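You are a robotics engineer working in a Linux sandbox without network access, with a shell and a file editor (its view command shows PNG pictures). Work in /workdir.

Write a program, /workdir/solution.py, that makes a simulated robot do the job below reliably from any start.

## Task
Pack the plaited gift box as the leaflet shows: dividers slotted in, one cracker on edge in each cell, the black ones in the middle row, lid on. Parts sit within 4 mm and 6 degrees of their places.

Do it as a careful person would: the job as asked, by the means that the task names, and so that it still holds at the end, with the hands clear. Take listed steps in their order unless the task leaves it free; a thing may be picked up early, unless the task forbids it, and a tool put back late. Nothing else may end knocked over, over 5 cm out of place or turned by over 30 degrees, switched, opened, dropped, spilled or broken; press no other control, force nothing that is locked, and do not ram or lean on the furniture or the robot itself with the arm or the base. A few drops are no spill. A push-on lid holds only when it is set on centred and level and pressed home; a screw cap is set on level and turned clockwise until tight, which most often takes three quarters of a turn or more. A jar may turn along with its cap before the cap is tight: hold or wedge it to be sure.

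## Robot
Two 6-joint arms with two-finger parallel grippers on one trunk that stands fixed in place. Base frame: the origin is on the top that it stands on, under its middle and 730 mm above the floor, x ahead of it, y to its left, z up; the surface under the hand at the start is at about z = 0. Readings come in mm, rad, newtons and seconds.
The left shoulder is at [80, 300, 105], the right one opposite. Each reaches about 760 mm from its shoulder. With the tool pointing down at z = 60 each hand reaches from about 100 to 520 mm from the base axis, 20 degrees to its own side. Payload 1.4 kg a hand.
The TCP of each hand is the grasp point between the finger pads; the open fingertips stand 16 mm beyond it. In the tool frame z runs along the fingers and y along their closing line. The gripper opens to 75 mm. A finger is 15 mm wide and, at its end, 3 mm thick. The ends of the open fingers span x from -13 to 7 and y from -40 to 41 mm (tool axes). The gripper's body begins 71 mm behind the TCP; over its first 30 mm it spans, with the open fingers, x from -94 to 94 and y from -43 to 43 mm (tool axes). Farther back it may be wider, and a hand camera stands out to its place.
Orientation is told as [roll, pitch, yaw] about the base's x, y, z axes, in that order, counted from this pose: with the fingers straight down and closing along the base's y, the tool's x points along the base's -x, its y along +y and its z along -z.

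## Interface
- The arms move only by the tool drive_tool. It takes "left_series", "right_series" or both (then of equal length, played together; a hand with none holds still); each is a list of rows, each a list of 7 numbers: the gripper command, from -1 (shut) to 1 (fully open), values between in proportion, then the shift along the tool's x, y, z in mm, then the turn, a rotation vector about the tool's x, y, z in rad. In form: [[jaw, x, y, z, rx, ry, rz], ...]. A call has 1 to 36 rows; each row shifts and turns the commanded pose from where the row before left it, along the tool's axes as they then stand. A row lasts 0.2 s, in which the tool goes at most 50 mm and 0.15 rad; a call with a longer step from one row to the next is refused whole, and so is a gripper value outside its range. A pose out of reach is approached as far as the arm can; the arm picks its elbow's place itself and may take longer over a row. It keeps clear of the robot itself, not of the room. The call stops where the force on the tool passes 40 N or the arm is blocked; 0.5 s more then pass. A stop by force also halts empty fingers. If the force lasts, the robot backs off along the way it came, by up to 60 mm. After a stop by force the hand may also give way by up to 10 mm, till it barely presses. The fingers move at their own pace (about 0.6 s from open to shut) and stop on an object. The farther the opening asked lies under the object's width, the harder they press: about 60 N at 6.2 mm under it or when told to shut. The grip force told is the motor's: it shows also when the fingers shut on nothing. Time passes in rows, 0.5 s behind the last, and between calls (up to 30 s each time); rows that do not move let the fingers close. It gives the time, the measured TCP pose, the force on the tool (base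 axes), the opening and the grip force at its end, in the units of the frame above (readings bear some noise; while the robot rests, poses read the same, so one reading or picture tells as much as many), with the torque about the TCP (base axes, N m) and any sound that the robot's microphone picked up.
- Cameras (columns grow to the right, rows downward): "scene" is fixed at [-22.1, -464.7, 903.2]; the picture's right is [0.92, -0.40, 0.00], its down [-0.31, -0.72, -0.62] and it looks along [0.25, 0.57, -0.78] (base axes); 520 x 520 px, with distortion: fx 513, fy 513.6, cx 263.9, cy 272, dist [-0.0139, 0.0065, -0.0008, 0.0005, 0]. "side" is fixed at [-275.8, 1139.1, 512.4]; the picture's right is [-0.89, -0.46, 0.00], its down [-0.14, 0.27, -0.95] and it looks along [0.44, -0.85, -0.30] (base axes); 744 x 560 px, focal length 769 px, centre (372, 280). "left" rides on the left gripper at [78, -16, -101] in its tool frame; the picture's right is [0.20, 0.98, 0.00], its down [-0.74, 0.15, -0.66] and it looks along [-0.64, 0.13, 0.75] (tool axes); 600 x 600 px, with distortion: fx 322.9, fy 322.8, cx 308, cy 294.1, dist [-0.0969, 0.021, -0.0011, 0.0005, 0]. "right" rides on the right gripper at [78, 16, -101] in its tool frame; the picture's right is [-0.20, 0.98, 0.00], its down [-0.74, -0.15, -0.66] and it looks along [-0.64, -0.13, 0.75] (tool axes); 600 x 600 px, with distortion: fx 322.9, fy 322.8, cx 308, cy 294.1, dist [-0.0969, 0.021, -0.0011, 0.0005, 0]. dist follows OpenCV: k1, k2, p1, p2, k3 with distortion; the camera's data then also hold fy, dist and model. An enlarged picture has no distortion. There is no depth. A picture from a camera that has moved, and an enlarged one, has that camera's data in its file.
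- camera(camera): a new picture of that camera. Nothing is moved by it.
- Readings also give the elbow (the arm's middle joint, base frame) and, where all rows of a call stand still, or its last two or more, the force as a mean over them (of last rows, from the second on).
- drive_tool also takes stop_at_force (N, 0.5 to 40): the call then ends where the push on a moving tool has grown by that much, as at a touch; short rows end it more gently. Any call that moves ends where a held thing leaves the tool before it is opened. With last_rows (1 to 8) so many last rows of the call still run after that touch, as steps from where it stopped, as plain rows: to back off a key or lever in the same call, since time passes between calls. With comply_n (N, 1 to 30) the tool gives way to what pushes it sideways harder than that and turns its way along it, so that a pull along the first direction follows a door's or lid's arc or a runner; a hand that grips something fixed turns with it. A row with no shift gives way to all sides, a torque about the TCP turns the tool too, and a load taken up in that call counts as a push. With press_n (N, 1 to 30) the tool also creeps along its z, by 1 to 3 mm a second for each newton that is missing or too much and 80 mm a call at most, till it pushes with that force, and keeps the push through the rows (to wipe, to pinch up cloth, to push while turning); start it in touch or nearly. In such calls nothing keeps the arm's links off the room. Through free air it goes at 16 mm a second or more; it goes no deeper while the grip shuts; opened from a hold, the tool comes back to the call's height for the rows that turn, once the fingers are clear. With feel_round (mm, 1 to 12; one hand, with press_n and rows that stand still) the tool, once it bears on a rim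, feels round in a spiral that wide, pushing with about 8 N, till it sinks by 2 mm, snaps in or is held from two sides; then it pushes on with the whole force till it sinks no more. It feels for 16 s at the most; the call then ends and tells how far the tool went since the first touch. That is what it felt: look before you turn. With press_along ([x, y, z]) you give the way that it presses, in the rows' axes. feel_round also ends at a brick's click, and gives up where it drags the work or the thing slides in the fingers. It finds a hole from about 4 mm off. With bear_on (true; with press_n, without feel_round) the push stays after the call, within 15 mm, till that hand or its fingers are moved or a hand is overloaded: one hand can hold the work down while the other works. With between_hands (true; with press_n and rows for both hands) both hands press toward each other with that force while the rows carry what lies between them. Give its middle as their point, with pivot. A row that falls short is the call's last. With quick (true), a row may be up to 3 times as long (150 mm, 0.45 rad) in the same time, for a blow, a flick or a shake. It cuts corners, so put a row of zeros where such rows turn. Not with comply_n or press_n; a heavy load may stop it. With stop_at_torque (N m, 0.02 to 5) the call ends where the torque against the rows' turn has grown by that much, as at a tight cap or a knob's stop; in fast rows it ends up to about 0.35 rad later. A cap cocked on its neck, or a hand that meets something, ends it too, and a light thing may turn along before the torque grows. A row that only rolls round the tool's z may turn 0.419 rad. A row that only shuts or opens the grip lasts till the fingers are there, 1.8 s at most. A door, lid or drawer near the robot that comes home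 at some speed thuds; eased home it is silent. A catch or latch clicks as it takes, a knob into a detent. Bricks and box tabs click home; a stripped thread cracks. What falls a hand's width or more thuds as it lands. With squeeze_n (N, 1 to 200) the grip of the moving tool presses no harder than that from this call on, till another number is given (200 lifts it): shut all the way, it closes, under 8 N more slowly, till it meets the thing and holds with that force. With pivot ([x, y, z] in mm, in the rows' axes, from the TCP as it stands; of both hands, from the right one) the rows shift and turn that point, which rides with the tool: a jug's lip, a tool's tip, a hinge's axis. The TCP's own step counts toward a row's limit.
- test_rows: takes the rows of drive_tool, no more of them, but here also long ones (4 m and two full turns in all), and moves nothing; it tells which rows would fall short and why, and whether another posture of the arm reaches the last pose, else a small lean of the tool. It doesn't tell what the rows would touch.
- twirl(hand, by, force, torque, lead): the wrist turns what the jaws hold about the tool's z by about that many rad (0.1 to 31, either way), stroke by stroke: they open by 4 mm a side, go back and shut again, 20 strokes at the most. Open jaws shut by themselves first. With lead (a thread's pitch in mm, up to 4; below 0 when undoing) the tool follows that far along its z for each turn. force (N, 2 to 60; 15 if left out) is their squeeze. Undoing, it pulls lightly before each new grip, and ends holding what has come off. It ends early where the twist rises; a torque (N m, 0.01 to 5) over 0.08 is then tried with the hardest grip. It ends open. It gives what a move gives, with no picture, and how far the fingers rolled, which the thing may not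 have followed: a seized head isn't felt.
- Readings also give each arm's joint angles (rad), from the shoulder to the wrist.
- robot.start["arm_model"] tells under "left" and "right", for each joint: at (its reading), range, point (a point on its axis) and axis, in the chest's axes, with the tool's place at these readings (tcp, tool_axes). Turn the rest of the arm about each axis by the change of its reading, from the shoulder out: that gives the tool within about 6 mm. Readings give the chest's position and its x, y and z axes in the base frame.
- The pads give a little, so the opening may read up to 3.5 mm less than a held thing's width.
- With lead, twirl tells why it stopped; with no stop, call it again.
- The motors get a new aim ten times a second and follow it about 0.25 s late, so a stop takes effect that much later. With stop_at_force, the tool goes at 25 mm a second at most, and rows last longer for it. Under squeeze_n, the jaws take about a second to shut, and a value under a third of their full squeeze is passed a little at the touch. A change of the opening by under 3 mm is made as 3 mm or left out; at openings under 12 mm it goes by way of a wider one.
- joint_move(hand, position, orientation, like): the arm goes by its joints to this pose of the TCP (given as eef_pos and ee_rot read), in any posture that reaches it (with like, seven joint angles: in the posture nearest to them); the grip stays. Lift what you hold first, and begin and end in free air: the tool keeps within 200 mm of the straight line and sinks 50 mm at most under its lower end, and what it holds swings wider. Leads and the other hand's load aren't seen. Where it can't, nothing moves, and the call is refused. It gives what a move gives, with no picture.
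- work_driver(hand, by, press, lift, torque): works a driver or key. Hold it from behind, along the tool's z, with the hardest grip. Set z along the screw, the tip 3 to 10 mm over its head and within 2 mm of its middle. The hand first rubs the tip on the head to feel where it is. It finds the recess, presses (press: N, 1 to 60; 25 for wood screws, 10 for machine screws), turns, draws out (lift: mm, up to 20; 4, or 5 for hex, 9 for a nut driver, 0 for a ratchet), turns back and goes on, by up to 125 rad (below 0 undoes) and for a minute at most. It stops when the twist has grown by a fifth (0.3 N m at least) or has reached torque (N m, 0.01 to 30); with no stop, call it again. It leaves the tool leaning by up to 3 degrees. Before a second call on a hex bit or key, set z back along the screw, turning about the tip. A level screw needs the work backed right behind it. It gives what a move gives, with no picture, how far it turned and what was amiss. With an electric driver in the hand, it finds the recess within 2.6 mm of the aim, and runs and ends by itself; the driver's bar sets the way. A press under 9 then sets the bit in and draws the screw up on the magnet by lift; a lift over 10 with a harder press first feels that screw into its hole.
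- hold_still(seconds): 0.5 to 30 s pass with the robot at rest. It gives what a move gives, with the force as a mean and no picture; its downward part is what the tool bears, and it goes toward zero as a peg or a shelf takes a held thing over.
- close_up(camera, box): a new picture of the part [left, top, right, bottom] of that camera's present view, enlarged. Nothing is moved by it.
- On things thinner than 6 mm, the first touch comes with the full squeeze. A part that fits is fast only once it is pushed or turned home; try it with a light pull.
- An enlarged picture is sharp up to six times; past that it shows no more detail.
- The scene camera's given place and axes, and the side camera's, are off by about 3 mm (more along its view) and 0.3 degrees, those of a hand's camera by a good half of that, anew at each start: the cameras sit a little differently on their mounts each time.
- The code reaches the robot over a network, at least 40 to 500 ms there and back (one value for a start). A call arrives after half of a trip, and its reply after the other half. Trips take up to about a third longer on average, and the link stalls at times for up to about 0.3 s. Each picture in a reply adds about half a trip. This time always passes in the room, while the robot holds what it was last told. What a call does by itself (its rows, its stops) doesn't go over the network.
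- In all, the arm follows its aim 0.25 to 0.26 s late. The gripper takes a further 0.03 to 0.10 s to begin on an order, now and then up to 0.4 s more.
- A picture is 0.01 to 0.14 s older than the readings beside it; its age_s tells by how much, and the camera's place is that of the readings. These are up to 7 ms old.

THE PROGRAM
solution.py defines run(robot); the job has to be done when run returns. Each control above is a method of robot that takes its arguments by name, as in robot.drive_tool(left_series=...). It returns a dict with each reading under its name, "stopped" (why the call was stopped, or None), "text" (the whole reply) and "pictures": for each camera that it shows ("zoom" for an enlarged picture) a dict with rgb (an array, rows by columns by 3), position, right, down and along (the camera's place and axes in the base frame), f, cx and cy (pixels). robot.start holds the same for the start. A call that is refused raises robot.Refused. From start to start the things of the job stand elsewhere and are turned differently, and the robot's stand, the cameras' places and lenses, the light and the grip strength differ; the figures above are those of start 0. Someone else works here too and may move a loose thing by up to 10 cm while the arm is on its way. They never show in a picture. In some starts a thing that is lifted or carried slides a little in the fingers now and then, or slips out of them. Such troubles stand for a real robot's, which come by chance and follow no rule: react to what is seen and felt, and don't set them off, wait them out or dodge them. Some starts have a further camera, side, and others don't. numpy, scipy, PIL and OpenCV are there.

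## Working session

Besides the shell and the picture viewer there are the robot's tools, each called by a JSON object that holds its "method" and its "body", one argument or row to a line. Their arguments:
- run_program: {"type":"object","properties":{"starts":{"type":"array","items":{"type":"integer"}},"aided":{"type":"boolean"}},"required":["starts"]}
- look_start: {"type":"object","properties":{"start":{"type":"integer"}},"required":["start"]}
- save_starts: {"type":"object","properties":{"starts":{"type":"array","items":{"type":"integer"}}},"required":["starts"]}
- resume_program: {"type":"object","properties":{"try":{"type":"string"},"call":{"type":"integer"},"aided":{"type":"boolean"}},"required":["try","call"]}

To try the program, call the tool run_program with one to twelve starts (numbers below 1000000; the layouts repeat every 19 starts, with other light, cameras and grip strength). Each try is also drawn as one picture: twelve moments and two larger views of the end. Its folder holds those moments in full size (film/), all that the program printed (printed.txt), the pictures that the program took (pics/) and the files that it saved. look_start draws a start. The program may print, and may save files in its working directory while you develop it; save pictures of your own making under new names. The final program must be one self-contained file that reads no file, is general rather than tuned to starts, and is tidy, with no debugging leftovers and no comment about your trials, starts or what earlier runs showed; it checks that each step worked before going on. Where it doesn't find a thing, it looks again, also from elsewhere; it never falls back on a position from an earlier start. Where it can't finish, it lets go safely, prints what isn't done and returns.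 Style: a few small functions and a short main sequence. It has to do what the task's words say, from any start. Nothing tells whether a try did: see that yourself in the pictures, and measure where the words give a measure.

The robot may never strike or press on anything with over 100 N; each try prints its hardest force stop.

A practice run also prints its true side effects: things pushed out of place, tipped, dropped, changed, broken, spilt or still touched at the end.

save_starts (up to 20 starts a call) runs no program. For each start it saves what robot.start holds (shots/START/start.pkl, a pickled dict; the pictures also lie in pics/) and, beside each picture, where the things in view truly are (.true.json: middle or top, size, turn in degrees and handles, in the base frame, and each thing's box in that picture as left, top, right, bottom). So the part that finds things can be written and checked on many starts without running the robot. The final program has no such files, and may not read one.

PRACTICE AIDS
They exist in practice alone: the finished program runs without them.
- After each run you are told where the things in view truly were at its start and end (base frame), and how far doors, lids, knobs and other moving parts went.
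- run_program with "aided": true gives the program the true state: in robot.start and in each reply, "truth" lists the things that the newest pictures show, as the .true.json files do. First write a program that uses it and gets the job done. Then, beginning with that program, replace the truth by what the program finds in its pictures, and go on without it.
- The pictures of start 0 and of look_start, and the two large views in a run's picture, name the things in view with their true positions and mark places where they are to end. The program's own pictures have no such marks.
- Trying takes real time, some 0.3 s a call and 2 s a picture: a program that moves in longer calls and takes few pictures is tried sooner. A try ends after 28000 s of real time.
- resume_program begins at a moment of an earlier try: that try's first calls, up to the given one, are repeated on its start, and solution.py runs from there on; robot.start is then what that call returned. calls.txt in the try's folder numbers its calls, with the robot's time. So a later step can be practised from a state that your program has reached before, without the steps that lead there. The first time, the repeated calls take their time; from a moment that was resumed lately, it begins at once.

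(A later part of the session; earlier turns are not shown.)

```bash
cd /workdir && cat dev/build.sh && wc -l dev/p*.py && cat dev/p1_geom.py dev/p2_models.py
```

```text
#!/bin/bash
cd /workdir/dev
if [ "$1" = clean ]; then cat p1_geom.py p2_models.py p3_vision.py p4_arm.py p5_plan.py p6_job.py | grep -v '^ *note(\|^ *scene_shot(' > ../solution.py
else cat p1_geom.py p2_models.py p3_vision.py p4_arm.py p5_plan.py dbg.py p6_job.py > ../solution.py; fi
python3 -m py_compile ../solution.py; wc -l ../solution.py
   65 dev/p1_geom.py
  121 dev/p2_models.py
  185 dev/p3_vision.py
  163 dev/p4_arm.py
   58 dev/p5_plan.py
  170 dev/p6_job.py
  762 total
"""Packs the plaited gift box: long dividers, short divider, black, yellow and pink crackers, lid.

Every thing has a small model of coloured convex parts. The scene camera finds the things; the hand
camera fits the same models before each grip and while a part is lowered, because the arm's own
readings are too rough for the slots. Lengths are in mm, angles in rad, poses are 4 x 4 matrices.
"""
import collections
import itertools

import cv2
import numpy as np
from scipy.ndimage import gaussian_filter1d
from scipy.spatial import ConvexHull
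from scipy.spatial.transform import Rotation

inv = np.linalg.inv
norm = np.linalg.norm


class Trouble(Exception):
    """A step did not work out."""


# ---------------------------------------------------------------- poses

def frame(shift=(0, 0, 0), turn=(0, 0, 0)):
    pose = np.eye(4)
    pose[:3, :3] = cv2.Rodrigues(np.array(turn, float))[0]
    pose[:3, 3] = shift
    return pose


def upright(shift, yaw):
    return frame(shift, (0, 0, yaw))


def above(pose, height):
    return frame((0, 0, height)) @ pose


def turn_of(pose):
    return Rotation.from_matrix(pose[:3, :3]).as_rotvec()


def yaw_of(pose):
    return np.arctan2(pose[1, 0], pose[0, 0])


def levelled(pose, height=0.0):
    return upright((*pose[:2, 3], height), yaw_of(pose))


def mapped(pose, points):
    return np.asarray(points, float) @ pose[:3, :3].T + pose[:3, 3]


def gap(pose, other, points):
    """How far these points of a thing at pose lie from those at the other pose, at most."""
    return norm(mapped(pose, points) - mapped(other, points), axis=1).max()


HALF_TURN = upright((0, 0, 0), np.pi)
DOWN = frame(turn=(0, np.pi, 0))


# ---------------------------------------------------------------- models of the things

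# Colours are log(red / green), log(green / blue) and a quarter of log(green).
COLOUR = {name: np.array(value) for name, value in dict(
    table=(0.25, 0.22, 1.12), straw=(0.14, 0.42, 1.28), red=(0.85, 0.20, 1.02), cream=(0.05, 0.11, 1.30),
    brown=(0.42, 0.45, 1.18), oak=(0.30, 0.36, 1.13), black=(0.35, 0.03, 0.95), yellow=(0.15, 0.55, 1.30),
    pink=(0.50, 0.12, 1.25)).items()}


class Shape:
    """Convex parts with their colours, and points along their edges and round their red tiles."""

    def __init__(self, parts, tiles=()):
        self.corners = np.vstack([corners for corners, _ in parts])
        self.parts, edges = [], []
        for corners, colour in parts:
            hull = ConvexHull(corners)
            planes = hull.equations.round(5) + 0.0
            self.parts.append((np.unique(planes, axis=0).astype(np.float32), COLOUR[colour]))
            edges += [(*corners[np.intersect1d(hull.simplices[i], hull.simplices[j])], np.zeros(3))
                      for i, row in enumerate(hull.neighbors) for j in row
                      if j > i and planes[i, :3] @ planes[j, :3] < 0.99]
        edges += [(tile[i - 1], tile[i], (tile[i - 2] - tile[i - 1]) / 2) for tile in tiles for i in range(4)]
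        marks = []
        for a, b, inward in edges:
            count = max(1, int(norm(b - a) / 3))
            marks += [(a + (b - a) * (i + 0.5) / count, (b - a) / norm(b - a), inward) for i in range(count)]
        self.points, self.tangents, self.inward = np.array(marks).transpose(1, 0, 2)


class Thing:
    """A thing at its present pose. Its holder is what it stands in, or the thing itself."""

    def __init__(self, name, shape, pose):
        self.name, self.shape, self.pose, self.holder = name, shape, pose, self

    def corners(self):
        return mapped(self.pose, self.shape.corners)


def cuboid(x, y, z):
    return np.array(list(itertools.product(x, y, z)), float)


def slab(a, b, z):
    return cuboid((-a, a), (-b, b), z)


def walls(a, b, thick, z):
    return [wall for s in (-1, 1) for wall in (cuboid((-a, a), (s * b, s * (b - thick)), z),
                                               cuboid((s * a, s * (a - thick)), (-b, b), z))]


def plate(outline, half=1.5):
    return np.array([(x, y, z) for x, z in outline for y in (-half, half)], float)


def painted(colour, solids):
    return [(solid, colour) for solid in solids]


def red_tiles(corner, across, up, columns, rows, phase=1):
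    """The whole red tiles of a twill panel: the third strip from each side; on walls only the level ones."""
    spans = [(i, j, 2, 1) for j in (2, rows - 3) for i in range(columns - 1) if (i - j) % 4 == phase]
    if rows > 8:
        spans = [span for span in spans if 2 < span[0] < columns - 4]
        spans += [(i, j, 1, 2) for i in (2, columns - 3) for j in range(3, rows - 4) if (i - j + 1) % 4 == phase]
    steps = np.array([np.divide(across, columns), np.divide(up, rows)])
    return [corner + np.array([(i, j), (i + w, j), (i + w, j + h), (i, j + h)]) @ steps for i, j, w, h in spans]


def wall_tiles(a, b, thick, z, columns, inside=False):
    """Red tiles on the outer or the inner faces of four walls."""
    x, y, up = (thick - a, thick - b, z[1] - z[0]) if inside else (a, b, z[1] - z[0])
    return [tile for s in (-1, 1) for tile in
            red_tiles((-a * s, -y * s, z[0]), (2 * a * s, 0, 0), (0, 0, up), columns[0], 8)
            + red_tiles((-x * s, (b - thick) * s, z[0]), (0, 2 * (thick - b) * s, 0), (0, 0, up), columns[1], 8)]


FLOOR, LEDGE, RIM, RADIUS = 9.5, 40.5, 58.0, 33.5
BOX = Shape(painted('straw', walls(83, 55, 4, (6, RIM)) + walls(88, 60, 5, (LEDGE - 5, LEDGE))
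                    + [slab(82, 54, (6, FLOOR))]) + painted('oak', [slab(104.5, 78, (0, 6))]),
            red_tiles((-83, -55, FLOOR), (166, 0, 0), (0, 110, 0), 28, 18, phase=3)
            + wall_tiles(83, 55, 4, (6, RIM), (28, 17)) + wall_tiles(83, 55, 4, (6, RIM), (28, 17), inside=True))
LID = Shape(painted('straw', [slab(87, 59, (0, 46.5)), slab(38.5, 8, (59, 71))]
                    + [cuboid((22 * s, 34 * s), (-6, 6), (46.5, 59)) for s in (-1, 1)]),
            red_tiles((-87, -59, 46.5), (174, 0, 0), (0, 118, 0), 29, 20) + wall_tiles(87, 59, 3, (0, 44.5), (29, 19)))
LONG = Shape(painted('cream', [plate([(2, 0), (75, 0), (78, 3), (78, 41), (75, 44), (5, 44), (2, 40)]) * (s, 1, 1)
                               for s in (-1, 1)] + [slab(2, 1.5, (0, 22))]))
SHORT = Shape(painted('brown', [plate([(-50, 22), (50, 22), (50, 41), (47, 44), (-47, 44), (-50, 41)]),
                                slab(15.5, 1.5, (0, 22))]
                      + [plate([(19.5, 0), (47, 0), (50, 3), (50, 22), (19.5, 22)]) * (s, 1, 1) for s in (-1, 1)]))
BLOCK = Shape(painted('oak', [slab(50, 55, (0, 17))]))
STAND = Shape(painted('straw', walls(40, 71.5, 3.5, (0, 34)) + [slab(39, 70, (0, 5))]
                      + [slab(39, 1.5, (0, 34)) + (0, y, 0) for y in (-42, -14, 14, 42)]))
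CIRCLE = [(32 * np.cos(a), 32 * np.sin(a)) for a in np.arange(0.5, 12) * np.pi / 6]
CRACKER = {colour: Shape([(plate(CIRCLE, 10.5), colour)]) for colour in ('black', 'yellow', 'pink')}



# What is sought on the table: how many of it, and the ways in which it may be filled.
SOUGHT = {
    'block': (1, [[('block', BLOCK, 0, 0), ('short', SHORT, -38, 5), ('long', LONG, 0, 5), ('long', LONG, 38, 5)]]),
    'stand': (2, [[('stand', STAND, 0, 0)] + [(colour, CRACKER[colour], y, 5 + RADIUS) for colour, y in zip(CRACKER, places)]
                  for places in ((-56, 0, 56), (0, 56, -56), (-56, 56, 0))]),
    'box': (1, [[('box', BOX, 0, 0)]]),
    'lid': (1, [[('lid', LID, 0, 0)]])}

# The leaflet's steps: a part's name and its place in the box, whose y points away from the robot.
STEPS = ([('long', frame((0, y, FLOOR))) for y in (17.5, -17.5)] + [('short', upright((0, 0, FLOOR), np.pi / 2))]
         + [(colour, frame((x, y, FLOOR + RADIUS))) for colour, y in (('black', 0), ('yellow', 35), ('pink', -35))
            for x in (-40.25, 40.25)] + [('lid', frame((0, 0, LEDGE)))])

# How a part is handled: where the fingertips go (x, z), their greatest tilt, its width, the squeeze in N, the
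# opening beyond its width to let go, and the heights over its place at which it is clear and begins to enter.
Handling = collections.namedtuple('Handling', 'tips tilt width squeeze slack clear entry')
HANDLING = {'long': Handling((-8, 27), 0.5, 3, 200, 10, 58, 49), 'short': Handling((0, 33), 0.35, 3, 200, 10, 58, 49),
            'lid': Handling((-5, 55), 0.6, 16, 200, 14, 40, 18),
            **{colour: Handling((0, 16), 0.6, 23, 5, 4, 70, 47) for colour in CRACKER}}
```

```bash
cd /workdir && cat dev/p3_vision.py
```

```text
# ---------------------------------------------------------------- seeing

def camera_pose(picture):
    pose = frame(picture['position'])
    pose[:3, :3] = Rotation.from_matrix(np.c_[picture['right'], picture['down'], picture['along']]).as_matrix()
    return pose


class View:
    """A picture in the colours of COLOUR, its camera, and a mask of what the robot hides."""

    def __init__(self, picture):
        self.pose = camera_pose(picture)
        self.lens = np.array([[picture['f'], 0, picture['cx'] - 0.5],
                              [0, picture.get('fy', picture['f']), picture['cy'] - 0.5], [0, 0, 1]])
        logs = np.log(cv2.GaussianBlur(picture['rgb'].astype(np.float32), (0, 0), 0.7) + 6)
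        self.colours = logs @ np.float32([[1, 0, 0], [-1, 1, 0.25], [0, -1, 0]])
        self.clear = np.ones(logs.shape[:2], np.uint8)

    def pixels(self, points):
        seen = (points - self.pose[:3, 3]) @ (self.pose[:3, :3] @ self.lens.T)
        return seen[..., :2] / np.maximum(seen[..., 2:], 1.0)

    def rays(self, pixels):
        return np.c_[pixels, np.ones(len(pixels))] @ inv(self.lens).T @ self.pose[:3, :3].T

    def hide(self, solids):
        for corners in solids:
            cv2.fillConvexPoly(self.clear, cv2.convexHull(self.pixels(corners).clip(-9e3, 9e3).astype(np.int32)), 0)

    def shows(self, pixels):
        return pick(self.clear, pixels, cv2.INTER_NEAREST, cv2.BORDER_CONSTANT) > 0


def pick(image, pixels, blend=cv2.INTER_LINEAR, border=cv2.BORDER_REPLICATE):
    grid = pixels.astype(np.float32).reshape(len(pixels), -1, 2)
    return cv2.remap(image, grid, None, blend, borderMode=border).reshape(pixels.shape[:-1] + image.shape[2:])


def cast(view, things, pixels):
    """Depth and colour that the models give at these pixels."""
    rays = view.rays(pixels)
    depth = np.full(len(rays), np.inf, np.float32)
    colour = np.tile(COLOUR['table'], (len(rays), 1))
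    for thing in things:
        axes = thing.pose[:3, :3]
        eye, local = (view.pose[:3, 3] - thing.pose[:3, 3]) @ axes, (rays @ axes).T.astype(np.float32)
        for planes, paint in thing.shape.parts:
            slope = planes[:, :3] @ local + np.float32(1e-9)
            cross = -(planes[:, :3] @ eye + planes[:, 3]).astype(np.float32)[:, None] / slope
            entries = np.where(slope < 0, cross, 0)
            entry = entries.max(0)
            hit = np.flatnonzero((entry > 0) & (entry < np.where(slope > 0, cross, np.inf).min(0)) & (entry < depth))
            depth[hit], colour[hit] = entry[hit], paint
            colour[hit, 2] += 0.1 * (planes[entries[:, hit].argmax(0), :3] @ axes[2] - 1)
    return depth, colour


def visible_edges(view, group, others):
    """Edge points of the group that should show: place, pixel, tangent, normal and the colour step across."""
    points = np.vstack([mapped(thing.pose, thing.shape.points) for thing in group])
    tangents = np.vstack([thing.shape.tangents @ thing.pose[:3, :3].T for thing in group])
    inward = np.vstack([thing.shape.inward @ thing.pose[:3, :3].T for thing in group])
    pixels, things = view.pixels(points), [*group, *others]
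    keep = view.shows(pixels)
    keep[keep] = cast(view, things, pixels[keep])[0] > (points[keep] - view.pose[:3, 3]) @ view.pose[:3, 2] - 1
    points, pixels, inward = points[keep], pixels[keep], inward[keep]
    along = view.pixels(points + tangents[keep]) - pixels
    normal = along[:, ::-1] * (1, -1) / (norm(along, axis=1, keepdims=True) + 1e-9)
    step = cast(view, things, pixels + 1.2 * normal)[1] - cast(view, things, pixels - 1.2 * normal)[1]
    side = ((view.pixels(points + inward) - pixels) * normal).sum(1, keepdims=True)
    step = np.where(inward.any(1, keepdims=True), np.sign(side) * (abs(side) > 1) * (COLOUR['red'] - COLOUR['straw']), step)
    keep = norm(step, axis=1) > 0.05
    return points[keep], pixels[keep], along[keep], normal[keep], step[keep]


def edge_profiles(view, pixels, along, normal, step, reach):
    """Across each edge point: offsets, the size of the expected colour step there, and how like it that is."""
    offsets = np.arange(-reach - 1, reach + 1.1, 0.5)
    line = pixels[:, None] + normal[:, None] * offsets[:, None]
    colours = sum(pick(view.colours, line + shift * along[:, None]) for shift in (-0.7, 0, 0.7)) / 3
    change, size = colours[:, 4:] - colours[:, :-4], norm(step, axis=1, keepdims=True)
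    strength = np.einsum('nkc,nc->nk', change, step / size).clip(0)
    likeness = np.tanh(2 * strength / np.maximum(size, 0.15)) * strength ** 2 / ((change ** 2).sum(2) + 1e-5)
    return offsets[2:-2], strength, likeness * view.shows(line[:, 2:-2])


def search_edges(offsets, likeness, gain, done, blurs):
    """The best of many small pose changes, each drawn toward the edges near it."""
    rows, squares = np.arange(len(gain)), np.einsum('ni,nj->nij', gain, gain).reshape(-1, 36)
    trials = np.random.default_rng(0).normal(size=(2000, 6)) * 0.8
    for blur, count in zip(blurs, (50, 20, 8)):
        mass = gaussian_filter1d(likeness, 2 * blur, axis=1, mode='constant') + 1e-6
        middle = gaussian_filter1d(likeness * offsets, 2 * blur, axis=1, mode='constant') / mass
        for _ in range(12):
            index = np.rint((trials @ gain.T - offsets[0]) * 2).astype(int).clip(0, len(offsets) - 1)
            index = index[np.argsort(-mass[rows, index].sum(1))[:count]]
            weight, hold = mass[rows, index] / mass[rows, index].mean(1, keepdims=True), 4 * blur ** 2
            trials = np.linalg.solve((weight @ squares).reshape(-1, 6, 6) + hold * np.eye(6),
                                     ((weight * middle[rows, index]) @ gain - hold * done)[..., None])[..., 0]
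    return trials[0]


def settle_edges(offsets, strength, likeness, gain, done):
    """The pose change that lays the edge points on the nearest peaks, by robust least squares."""
    before, here, after = strength[:, :-2], strength[:, 1:-1], strength[:, 2:]
    peak = (here >= after) & (here > before)
    places = offsets[1:-1] + 0.25 * peak * (after - before) / np.maximum(2 * here - after - before, 1e-6)
    change, rows = np.zeros(6), np.arange(len(gain))
    for width in np.repeat(np.geomspace(offsets[-1] / 2, 0.7, 4), 3):
        weights = (likeness[:, 1:-1] * peak / (1 + ((places - (gain @ change)[:, None]) / width) ** 2)) ** 2
        best = weights.argmax(1)
        weighted = gain * weights[rows, best, None]
        change = np.linalg.solve(weighted.T @ gain + np.eye(6), places[rows, best] @ weighted - done)
    return change


def moved(group, motion):
    return [Thing(thing.name, thing.shape, motion @ thing.pose) for thing in group]


def fit(view, group, others, pivot, spread, tries=1, blur=1.5):
    """Lays the group's edges on the picture. Returns the motion that does so and a score from 0 to 1.

    spread is how far the group may be off, as shifts and turns along the axes of pivot.
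    """
    def motion(amount):
        return pivot @ frame(*(amount * spread).reshape(2, 3)) @ inv(pivot)

    def refine(done):
        for stage in range(4):
            now = motion(done)
            points, pixels, along, normal, step = visible_edges(view, moved(group, now), others)
            if len(points) < 12:
                return 0.0, done
            gain = np.array([((view.pixels(mapped(motion(done + nudge) @ inv(now), points)) - pixels) * normal).sum(1)
                             for nudge in 0.01 * np.eye(6)]).T / 0.01
            reach = round(np.clip(2.5 * np.percentile(norm(gain, axis=1), 80), 6, 90) if stage == 0 else blur * (5 - stage))
            offsets, strength, likeness = edge_profiles(view, pixels, along, normal, step, reach)
            weight = np.minimum(norm(step, axis=1, keepdims=True) / 0.25, 1)
            likeness = likeness * weight
            change = (search_edges(offsets, likeness, gain, done, blur * np.array([3.3, 2, 1])) if stage == 0
                      else settle_edges(offsets, strength, likeness, gain, done))
            done = done + change
        return (likeness * (abs(offsets - (gain @ change)[:, None]) <= blur / 2)).max(1).sum() / weight.sum(), done

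    starts = np.random.default_rng(1).normal(size=(tries, 6)) * 0.7 * np.sign(np.arange(tries))[:, None]
    score, done = max(map(refine, starts), key=lambda result: result[0] - 0.001 * result[1] @ result[1])
    return motion(done), score


def resemblance(view, soft, group, others=(), shifts=np.zeros((1, 3))):
    """For each shift of the group, how like its colours the softened picture is there, from -1 to 1."""
    outline = view.pixels(np.vstack([thing.corners() for thing in group]))
    middle, half = (outline.max(0) + outline.min(0)) / 2, np.ptp(outline, axis=0) * 0.55
    pixels = middle + half * ((np.arange(220)[:, None] * (0.7549, 0.5698) + 0.5) % 1 * 2 - 1)
    rays, eye = view.rays(pixels), view.pose[:3, 3]
    depth, colour = cast(view, [*group, *others], pixels)
    points = eye + rays * np.minimum(depth, eye[2] / np.maximum(-rays[:, 2], 0.1))[:, None]
    spots = view.pixels(points + shifts[:, None])
    shown = view.shows(spots)[..., None].astype(np.float32)
    seen, model = (shown * (values - (shown * values).sum(1, keepdims=True) / (shown.sum(1, keepdims=True) + 1e-3))
                   for values in (pick(soft, spots), colour.astype(np.float32)))
    return 2 * (seen * model).sum((1, 2)) / ((seen ** 2 + model ** 2 + 0.05 * (1 - shown)).sum((1, 2)) + 1e-3)


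def scan(view, group, centres, others=()):
    """Seeks an upright group within 100 mm of the centres. Returns its likeliest places as (score, group)."""
    distance = norm(np.mean(centres, axis=0) - view.pose[:3, 3])
    soft = cv2.GaussianBlur(view.colours, (0, 0), 3.5 * view.lens[0, 0] / distance)
    shifts, guesses, tried, found = cuboid(np.arange(-96, 97, 12), np.arange(-96, 97, 12), [0]), [], [], []
    for centre, yaw in itertools.product(centres, np.arange(24) * np.pi / 12):
        pose = upright(centre, yaw)
        scores = resemblance(view, soft, moved(group, pose @ inv(group[0].pose)), shifts=shifts)
        guesses.append((scores.max(), frame(shifts[scores.argmax()]) @ pose))
    for _, pose in sorted(guesses, key=lambda guess: -guess[0]):
        if len(tried) < 16 and all(norm((pose - other)[:2] * (60, 60, 0, 1)) > 35 for other in tried):
            tried.append(pose)
            guess = moved(group, pose @ inv(group[0].pose))
            motion, score = fit(view, guess, others, pose, np.array([8, 8, 1, 0.004, 0.004, 0.14]), tries=2)
            guess = moved(guess, levelled(motion @ pose) @ inv(pose))
            found.append((score + resemblance(view, soft, guess, others)[0] / 4, guess))
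    return found
```

```bash
cd /workdir && cat dev/p4_arm.py dev/p5_plan.py
```

```text
# ---------------------------------------------------------------- arms

JOINT_RANGE = np.array([(-2.5, -1.53, 0.3, -1.53, 0.04, -2.05), (2.5, 2.05, 3.05, 1.53, 3.10, 2.05)])
UPPER_ARM, FOREARM, ELBOW_BEND, WRIST, TOOL_REACH = 264.0, 252.3, 1.811, 74.0, np.array([-44, 0, -166.3])
FINGER = np.array([(4, 0, 17), (-14, 0, 17), (4, 4, 17), (-14, 4, 17), (11, 0, -20), (11, 13, -20),
                   (-90, 0, -60), (-90, 26, -60), (11, 0, -66), (11, 26, -66)], float)
PALM = cuboid((-100, 16), (-62, 62), (-130, -60))
HAND_POINTS = np.vstack([cuboid((-95, 12), (-45, 0, 45), (-65, -110)), cuboid((45, 90), [0], [-105]), [(0, 0, 0)]])
FINGERTIPS = cuboid((-14, 4), (-20, 20), [16])
POSTS = np.array([(60, 300), (60, -300), (0, 0)])
TRAVEL_HEIGHT = 95
FOLDED, STRETCHED = (-0.4, 2.0, 0.4, np.pi / 2, 0), (0.7, 1.0, 0.3, np.pi / 2, 0)


class Arm:
    """One arm. Its poses are true ones: the readings plus the error that its camera last measured."""

    def __init__(self, robot, side):
        self.robot, self.side, self.reply = robot, side, robot.start
        self.base = np.array([60, 300 if side == 'left' else -300, 105.0])
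        self.mount = inv(self.reading()) @ camera_pose(robot.start['pictures'][side])
        self.error, self.jaw, self.parked = np.eye(4), 1.0, False

    def reading(self):
        pose = frame(self.reply[self.side + '_eef_pos'])
        pose[:3, :3] = Rotation.from_euler('xyz', self.reply[self.side + '_ee_rot']).as_matrix()
        return pose @ DOWN

    def corrected(self, pose, error):
        return frame(pose[:3, 3]) @ error @ frame(-pose[:3, 3]) @ pose

    def pose(self):
        return self.corrected(self.reading(), self.error)

    def to_reading(self, pose):
        return self.corrected(pose, frame(-self.error[:3, 3], -turn_of(self.error)))

    def correct(self, motion):
        """Takes note that the hand truly is at motion @ pose."""
        true, read = motion @ self.pose(), self.reading()
        self.error = frame(true[:3, 3] - read[:3, 3], turn_of(true @ inv(read)))

    def opening(self):
        return self.reply[self.side + '_opening']

    def holds(self, width):
        return -4 < self.opening() - width < 5 and self.opening() > 0.8

    def links(self, q):
        """Poses of the shoulder, elbow, wrist and tool at these joint angles."""
        shoulder = upright(self.base, q[0]) @ frame((20, 0, 0), (0, q[1], 0))
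        elbow = shoulder @ frame((0, 0, UPPER_ARM), (0, q[2] - ELBOW_BEND, 0))
        wrist = elbow @ frame((FOREARM, 0, 0), (0, q[3] + ELBOW_BEND - np.pi, 0))
        roll = wrist @ frame((0, 0, -WRIST), (q[4] - np.pi / 2, 0, 0)) @ upright((0, 0, 0), q[5])
        return shoulder, elbow, wrist, roll @ frame(TOOL_REACH) @ DOWN

    def joints(self, reading):
        """Joint angles for a reading; beyond its reach the elbow comes out straight, outside its range."""
        centre = mapped(reading, TOOL_REACH) - self.base
        swivel = np.arctan2(centre[1], centre[0])
        axes = upright((0, 0, 0), -swivel) @ reading @ DOWN
        pitch = np.arctan2(axes[0, 2], axes[2, 2])
        out, up = norm(centre[:2]) - 20 + WRIST * np.sin(pitch), centre[2] + WRIST * np.cos(pitch)
        span = np.hypot(out, up)
        a, b = (np.arccos(np.clip((p * p + span * span - r * r) / (2 * p * span), -1, 1))
                for p, r in ((UPPER_ARM, FOREARM), (FOREARM, UPPER_ARM)))
        shoulder, elbow = np.arctan2(out, up) - a, a + b + ELBOW_BEND - np.pi / 2
        return np.array([swivel, shoulder, elbow, pitch + np.pi - shoulder - elbow,
                         np.arccos(np.clip(axes[1, 2], -1, 1)), np.arctan2(axes[1, 0], axes[1, 1])])

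    def margin(self, pose):
        """How far the joints stay from their ends at this pose, and the hand from the shoulders and the mast."""
        q = self.joints(self.to_reading(pose))
        distance = norm(mapped(pose, HAND_POINTS)[:, None, :2] - POSTS, axis=2).min()
        return min((q - JOINT_RANGE[0]).min(), (JOINT_RANGE[1] - q).min(), (distance - 50) / 150)

    def aloft(self, pose, load):
        """The pose with its load at travel height, leant outward as far as the wrist needs for that."""
        x, y = pose[:2, 3] - self.base[:2]
        poses = [self.corrected(pose, frame(turn=np.array([y, -x, 0]) * lean / np.hypot(x, y))) for lean in np.arange(0, 0.8, 0.05)]
        poses = [above(leant, max(0, TRAVEL_HEIGHT - mapped(leant, load)[:, 2].min())) for leant in poses]
        return max(poses, key=lambda high: min(self.margin(high), 0.06))

    def hand_solids(self):
        finger = FINGER + (0, self.opening() / 2, 0)
        return [mapped(self.pose(), solid + grown) for solid in (finger, finger * (1, -1, 1), PALM)
                for grown in ((0, -2, 2), (0, 2, 2))]

    def arm_solids(self):
        spots = [self.base - (0, 0, 70)] + [link[:3, 3] for link in self.links(self.joints(self.reading()))]
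        spots[-1] = mapped(self.reading(), (-44, 0, -90))
        cube = slab(36, 36, (-36, 36))
        return [np.vstack([a + cube, b + cube]) for a, b in zip(spots, spots[1:])] + self.hand_solids()

    def drive(self, rows, **options):
        """Plays rows of shifts and turns; tells whether they ran through."""
        rows = [[self.jaw, *map(float, row)] for row in rows]
        for first in range(0, len(rows), 36):
            self.reply = self.robot.drive_tool(**{self.side + '_series': rows[first:first + 36]}, **options)
            if self.reply['stopped']:
                return False
        return True

    def follow(self, readings, stride, **options):
        rows, last = [], self.reading()
        for reading in readings:
            change, last = inv(last) @ reading, reading
            shift, turn = change[:3, 3], turn_of(change)
            count = int(max(norm(shift) / stride, norm(turn) / 0.13)) + 1
            rows += [np.r_[shift @ frame(turn=turn * i / count)[:3, :3], turn] / count for i in range(count)]
        return self.drive(rows, **options)

    def line(self, pose, stride=12, **options):
        return self.follow([self.to_reading(pose)], stride, **options)

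    def settle(self, pose):
        """Goes straight to a pose in free air, and on while the soft joints leave the hand off it."""
        for _ in range(3):
            if not self.line(pose) or gap(self.pose(), pose, PALM + (0, 0, 90)) < 1.0:
                return

    def arc(self, *postures):
        """Readings along the way through these postures, with all joints turning evenly."""
        return [self.links(start + (end - start) * share)[-1] for start, end in zip(postures, postures[1:])
                for share in np.linspace(0, 1, int(abs(end - start).max() / 0.09) + 2)[1:]]

    def travel(self, pose, load=FINGERTIPS):
        """Goes up and, clear of all things, to a place over this pose."""
        high = self.to_reading(self.aloft(self.pose(), load))
        start, end = self.joints(high), self.joints(self.to_reading(self.aloft(pose, load)))
        stops = [np.r_[start[0], FOLDED], np.r_[end[0], FOLDED]] if self.parked else []
        self.parked = False
        return self.follow([high, *self.arc(start, *stops, end)], 40)

    def park(self, swivel=1.4, posture=FOLDED):
        """Folds the arm and turns it outward."""
        high = self.reading() if self.parked else self.to_reading(self.aloft(self.pose(), FINGERTIPS))
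        start, swivel = self.joints(high), swivel * np.sign(self.base[1])
        self.follow([high, *self.arc(start, np.r_[start[0], FOLDED], np.r_[swivel, FOLDED], np.r_[swivel, posture])], 45)
        self.parked = True

    def set_jaws(self, width, squeeze=200):
        self.jaw = float(np.clip(width / 37.5 - 1, -1, 1))
        self.drive(np.zeros((1, 6)), squeeze_n=squeeze)

    def look(self, points=None):
        """A view from the hand camera, enlarged round the given points."""
        box = (0, 0, 600, 600)
        if points is not None:
            lens = self.robot.start['pictures'][self.side]
            seen = mapped(inv(self.pose() @ self.mount), points)
            pixels = (seen[:, :2] / np.maximum(seen[:, 2:], 1) * lens['f'] + (lens['cx'], lens['cy'])).clip(0, 600)
            half = np.clip(np.ptp(pixels, axis=0).max() / 2 + 20, 100, 300)
            middle = ((pixels.min(0) + pixels.max(0)) / 2).clip(half, 600 - half)
            box = (*(middle - half), *(middle + half))
        view = View(self.robot.close_up(camera=self.side, box=[int(edge) for edge in box])['pictures']['zoom'])
        view.pose = self.pose() @ self.mount
        view.hide(self.hand_solids())
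        return view




# ---------------------------------------------------------------- the job

ROUGH, FINE = np.array([8, 8, 8, 0.04, 0.04, 0.04]), np.array([3, 3, 3, 0.015, 0.015, 0.015])
IN_HOLDER = np.array([2.5, 0.7, 0.2, 0.01, 0.002, 0.005])
SIDEWAYS, SLIDING = np.array([0.2, 1.5, 0.2, 0.01, 0.002, 0.01]), np.array([3, 0.2, 3, 0.002, 0.05, 0.002])
LEAST_SCORE = {'box': 0.2, 'lid': 0.3, 'block': 0.3, 'stand': 0.2}


def corners(group):
    return np.vstack([thing.corners() for thing in group])


def plan(arms, part, goal):
    """The arm, the hand's pose on the part and the part's way round in its place that leave the most room."""
    handling, choices = HANDLING[part.name], []
    for arm, side, way, tilt in itertools.product(arms, (np.eye(4), HALF_TURN), (np.eye(4), HALF_TURN),
                                                  np.arange(-0.1, handling.tilt + 0.01, 0.05)):
        grip = side @ frame((handling.tips[0], 0, handling.tips[1]), (0, -tilt, 0)) @ DOWN @ frame((5, 0, -16))
        poses = (part.pose, above(part.pose, 33), goal @ way, above(goal @ way, handling.clear))
        room = min(arm.margin(pose @ grip) for pose in poses)
        choices.append((10 * min(room, 0.15) + room / 2 - abs(tilt - 0.2) - 0.1 * arm.parked, room, arm, grip, goal @ way))
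    _, room, *choice = max(choices, key=lambda choice: choice[0])
    if room < -0.03:
        raise Trouble('it is out of reach')
    return choice


def lookout(arm, box):
    """A pose on the arm's own side of the box from which its camera sees the box between the open fingers."""
    poses = [upright(box.pose[:3, 3], turn - np.sign(arm.base[1]) * np.pi / 2) @ frame((-240, 0, height), (0, -0.7, 0)) @ DOWN
             for turn in (0, -0.3, 0.3, -0.6, 0.6) for height in (170, 140)]
    return max(poses, key=lambda pose: min(arm.margin(pose), 0.1))


def whole_view(robot, arms, camera):
    """A fixed camera's view, put together from its four enlarged quarters."""
    rows, columns = (size // 2 for size in robot.start['pictures'][camera]['rgb'].shape[:2])
    quarters = [[robot.close_up(camera=camera, box=[x, y, x + columns, y + rows])['pictures']['zoom']
                 for x in (0, columns)] for y in (0, rows)]
    view = View({**quarters[0][0], 'rgb': np.vstack([np.hstack([part['rgb'] for part in row]) for row in quarters])})
    view.hide([solid for arm in arms for solid in arm.arm_solids()])
    return view


def outlooks(robot, arms):
    """Views of the table, one after the other, from ever other places."""
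    for arm in arms:
        arm.park(2.4, STRETCHED)
    yield whole_view(robot, arms, 'scene')
    if 'side' in robot.start['pictures']:
        yield whole_view(robot, arms, 'side')
    for arm in arms:
        for turn in (-np.pi / 2, np.pi / 2):
            arm.travel(upright((300, arm.base[1], 210), turn) @ frame(turn=(0, -0.4, 0)) @ DOWN)
            yield arm.look()
        arm.park()
```

```bash
cd /workdir && cat dev/p6_job.py dev/dbg.py
```

```text
class Packer:
    """Knows where the things are and moves them."""

    def __init__(self, robot):
        self.robot, self.arms = robot, [Arm(robot, 'left'), Arm(robot, 'right')]
        self.things, self.box, self.packed = [], None, []

    def family(self, holder):
        return [thing for thing in self.things if thing.holder is holder]

    def rest(self, group):
        return [thing for thing in self.things if thing not in group]

    def missing(self):
        return [name for name, (count, _) in SOUGHT.items() for _ in range(count - sum(t.name == name for t in self.things))]

    def survey(self):
        """Finds the block, the stands, the box and the lid."""
        for view in outlooks(self.robot, self.arms):
            centres = [centre for centre in cuboid((210, 410), range(-700, 701, 200), [0])
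                       if view.shows(view.pixels(centre + slab(60, 60, [0]))).any()]
            for name in dict.fromkeys(self.missing()):
                view.hide([corners(self.family(thing)) for thing in self.things if thing.holder is thing])
                groups = [[Thing(*part[:2], frame((0, *part[2:]))) for part in parts] for parts in SOUGHT[name][1]]
                for score, group in sorted((place for group in groups for place in scan(view, group, centres)), key=lambda place: -place[0]):
                    if score > 0.32 and name in self.missing() and all(norm((group[0].pose - t.pose)[:2, 3]) > 70 for t in self.things):
                        for thing in group:
                            thing.holder = group[0]
                        self.things += group
            if not self.missing():
                self.box = next(thing for thing in self.things if thing.name == 'box')
                return
        raise Trouble('not found: ' + ', '.join(self.missing()))

    def seek(self, holder):
        """Finds a holder that is no longer where it was."""
        group = self.family(holder)
        for view in outlooks(self.robot, self.arms):
            score, found = max(scan(view, group, holder.pose[:3, 3] + slab(70, 70, [0]), self.rest(group)), key=lambda place: place[0])
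            if score > 0.32:
                for thing, there in zip(group, found):
                    thing.pose = there.pose
                return
        raise Trouble(f'the {holder.name} is not to be found')

    def sight(self, arm, holder, spread=FINE, also=()):
        """Looks at a holder and its parts, and learns from that where the hand truly is."""
        group = self.family(holder)
        view = arm.look(None if spread is ROUGH and not also else corners([*group, *also]))
        view.hide([solid for other in self.arms if other is not arm for solid in other.hand_solids()])
        motion, score = fit(view, group, self.rest(group), frame(view.pose[:3, 3]), spread, tries=5 if spread is ROUGH else 2)
        if score < LEAST_SCORE[holder.name]:
            raise Lost(holder)
        arm.correct(inv(motion))
        view.pose = inv(motion) @ view.pose
        return view

    def match(self, view, part, pivot, spread):
        """The part's pose that fits the view best, and the score of that."""
        motion, score = fit(view, [part], self.rest([part]), pivot, spread, blur=3 if part.name in CRACKER else 1.5)
        return motion @ part.pose, score

    def pick(self, arm, part, grip):
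        """Homes in on a part, grips it and draws it out. Returns its pose in the hand."""
        handling = HANDLING[part.name]
        for other in self.arms:
            if other is not arm and not other.parked:
                other.park()
        arm.set_jaws(handling.width + 20)
        arm.travel(part.pose @ grip)
        self.sight(arm, part.holder, ROUGH)
        for height in (28, 28, 28, 4, 0):
            if height == 28 and gap(arm.pose(), above(part.pose @ grip, height), FINGERTIPS) < 3:
                continue
            arm.settle(above(part.pose @ grip, height))
            view = self.sight(arm, part.holder)
            if height == 28 and part.holder is not part:
                part.pose, _ = self.match(view, part, part.pose, IN_HOLDER)
        arm.set_jaws(0, handling.squeeze)
        if not arm.holds(handling.width):
            raise Trouble('the fingers shut on nothing')
        part.holder = None
        part.pose, _ = self.match(arm.look(part.corners()), part, part.pose, SIDEWAYS)
        hold = inv(arm.pose()) @ part.pose
        arm.line(above(arm.pose(), 35), stride=8)
        return hold

    def watch(self, eye, arm, part, hold, spread=FINE):
        """Looks at the box and the part in the hand. Returns the part's pose in the hand."""
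        if not arm.holds(HANDLING[part.name].width):
            raise Trouble('it has slipped out of the fingers')
        part.pose = arm.pose() @ hold
        view = self.sight(eye, self.box, spread, [part] if eye is not arm else [])
        part.pose = arm.pose() @ hold
        if eye is not arm:
            motion, _ = fit(view, [part], self.rest([part]), arm.pose(), spread, tries=5 if spread is ROUGH else 2)
            arm.correct(motion)
            part.pose = arm.pose() @ hold
            return hold
        pose, score = self.match(view, part, part.pose @ frame(inv(hold)[:3, 3]), SLIDING)
        return hold

    def place(self, arm, part, hold, goal):
        """Carries a part over its place, lines it up and lowers it home."""
        handling, points = HANDLING[part.name], part.shape.corners
        arm.travel(goal @ inv(hold), np.vstack([FINGERTIPS, mapped(hold, points)]))
        eye = arm
        if part.name == 'lid':
            eye = next(other for other in self.arms if other is not arm)
            eye.set_jaws(75)
            eye.travel(lookout(eye, self.box))
        hold = self.watch(eye, arm, part, hold, ROUGH)
        for _ in range(3):
            arm.settle(above(goal, handling.clear) @ inv(hold))
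            hold = self.watch(eye, arm, part, hold)
            for _ in range(4):
                arm.settle(above(goal, handling.entry + 3) @ inv(hold))
                hold = self.watch(eye, arm, part, hold)
                if gap(part.pose, above(goal, part.pose[2, 3] - goal[2, 3]), points) < 1.2:
                    break
            for height in (handling.entry - 12, 8, -1):
                free = arm.line(above(goal, height) @ inv(hold), stride=4, stop_at_force=7)
                hold = self.watch(eye, arm, part, hold)
                note('ERR', height, free, perr(part.pose, goal))
                if not free or part.pose[2, 3] - goal[2, 3] > height + 5:
                    break
            if gap(part.pose, goal, points) < 4:
                break
        else:
            raise Trouble('it does not go home')
        arm.set_jaws(handling.width + handling.slack)
        arm.line(above(arm.pose(), 30), stride=6)
        part.pose, part.holder = goal, self.box
        pose, score = self.match(self.sight(eye, self.box), part, goal, np.array([2, 2, 2, 0.03, 0.01, 0.02]))
        note('AFTER', perr(pose, goal))

    def pack(self, name, place):
        goal = self.box.pose @ place
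        part = min((thing for thing in self.things if thing.name == name and thing not in self.packed),
                   key=lambda thing: norm(thing.pose[:2, 3] - goal[:2, 3]))
        for _ in range(3):
            arm, grip, way = plan(self.arms, part, goal)
            note('==', name, arm.side, grip[:3, 2], part.pose[:3, 3])
            try:
                hold = self.pick(arm, part, grip)
            except Lost as lost:
                self.seek(lost.args[0])
                continue
            self.place(arm, part, hold, way)
            self.packed.append(part)
            return
        raise Trouble('it could not be taken')


class Lost(Trouble):
    pass


def run(robot):
    packer = Packer(robot)
    try:
        packer.survey()
        note([(t.name, t.pose[:2, 3], round(np.degrees(yaw_of(t.pose)))) for t in packer.things])
        for name, place in STEPS:
            packer.pack(name, place)
    except Trouble as trouble:
        print('Not done:', name, repr(trouble))
    for arm in packer.arms:
        arm.park(2.4, STRETCHED)
    scene_shot(robot, 'end', packer.box.pose[:3, 3] + (0, 0, 40))


# ---- development hooks
import pickle as _pk, time as _tm
np.set_printoptions(precision=1,suppress=True,linewidth=200)
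_N=[0]; _ROBOT=[None]
def note(*a):
    with open('log.txt','a') as f: print(*a,file=f)
def perr(a,b):
    D=inv(b)@a; return np.r_[D[:3,3],np.degrees(turn_of(D))]
_scan=scan
def scan(view,group,*a,**k):
    fit.quiet=True; r=_scan(view,group,*a,**k); fit.quiet=False
    note('  scan',view.n,group[0].name,[(round(s,2),*g[0].pose[:2,3].round().tolist(),round(np.degrees(yaw_of(g[0].pose)))) for s,g in sorted([(float(s),g) for s,g in r],key=lambda p:-p[0])[:3]]); cv2.imwrite('v%03d.jpg'%view.n,view.draw,[1,85]); return r
_vinit=View.__init__
def _v2(self,p):
    _vinit(self,p); self.rgb=p['rgb']; _N[0]+=1; self.n=_N[0]; self.draw=p['rgb'][:,:,::-1].copy(); self.k=0
View.__init__=_v2
def _names():
    d={id(v):k for k,v in globals().items() if isinstance(v,Shape)}; d.update({id(v):'C'+k for k,v in CRACKER.items()}); return d
_fit=fit
def fit(view,group,others,pivot,spread,*a,**k):
    M,sc=_fit(view,group,others,pivot,spread,*a,**k)
    if getattr(fit,'quiet',False): return M,sc
    D=inv(pivot)@M@pivot; moved=[Thing(t.name,t.shape,M@t.pose) for t in group]
    pts=visible_edges(view,moved,others)[1]
    note('   fit %03d %-14s sc %.2f n %d d'%(view.n,group[0].name[:14],sc,len(pts)),D[:3,3],np.degrees(turn_of(D)))
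    if view.k==0:
        e=cv2.morphologyEx(view.clear,cv2.MORPH_GRADIENT,np.ones((2,2),np.uint8))>0; view.draw[e]=(0,0,255)
    for u in pts: cv2.circle(view.draw,(int(u[0]*16),int(u[1]*16)),12,[(255,255,0),(0,255,0),(255,0,255)][view.k%3],-1,cv2.LINE_AA,4)
    view.k+=1; cv2.imwrite('v%03d.jpg'%view.n,view.draw,[1,85]); nm=_names()
    pk=lambda L:[(t.name,nm[id(t.shape)],t.pose) for t in L]
    _pk.dump(dict(n=view.n,pose=view.pose,lens=view.lens,clear=np.packbits(view.clear),group=pk(group),others=pk(others),pivot=pivot,spread=spread,a=a,k=k,M=M,sc=sc,png=cv2.imencode('.png',view.rgb)[1] if view.k==1 else None),open('fits.pkl','ab'))
    return M,sc
_drive=Arm.drive
def _d2(self,rows,**o):
    ok=_drive(self,rows,**o); r=self.reply; s=self.side
    note('  %s t%.0f n%d'%(s[0],r['clock'],len(rows)),'sum',np.sum(rows,0)[:3],'at',self.pose()[:3,3],'F',r[s+'_wrist_force'],'op',r[s+'_opening'],r[s+'_grasp_force'],(r['stopped'] or '')[:110],[v for k,v in r.items() if 'sound' in k or 'hear' in k] or '')
    return ok
Arm.drive=_d2
def truth(robot):
    return robot.camera(camera='scene').get('truth')
def scene_shot(robot,name,P,half=130,cam='scene'):
    p=robot.start['pictures'][cam] if cam in robot.start['pictures'] else None
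    x=(np.array(P)-p['position'])@np.c_[p['right'],p['down'],p['along']]; u=x[:2]/x[2]*p['f']+[p['cx'],p['cy']]; r=half/x[2]*p['f']
    q=robot.close_up(camera=cam,box=[int(v) for v in (u[0]-r,u[1]-r,u[0]+r,u[1]+r)]); cv2.imwrite(name+'.png',q['pictures']['zoom']['rgb'][:,:,::-1]); return q
```

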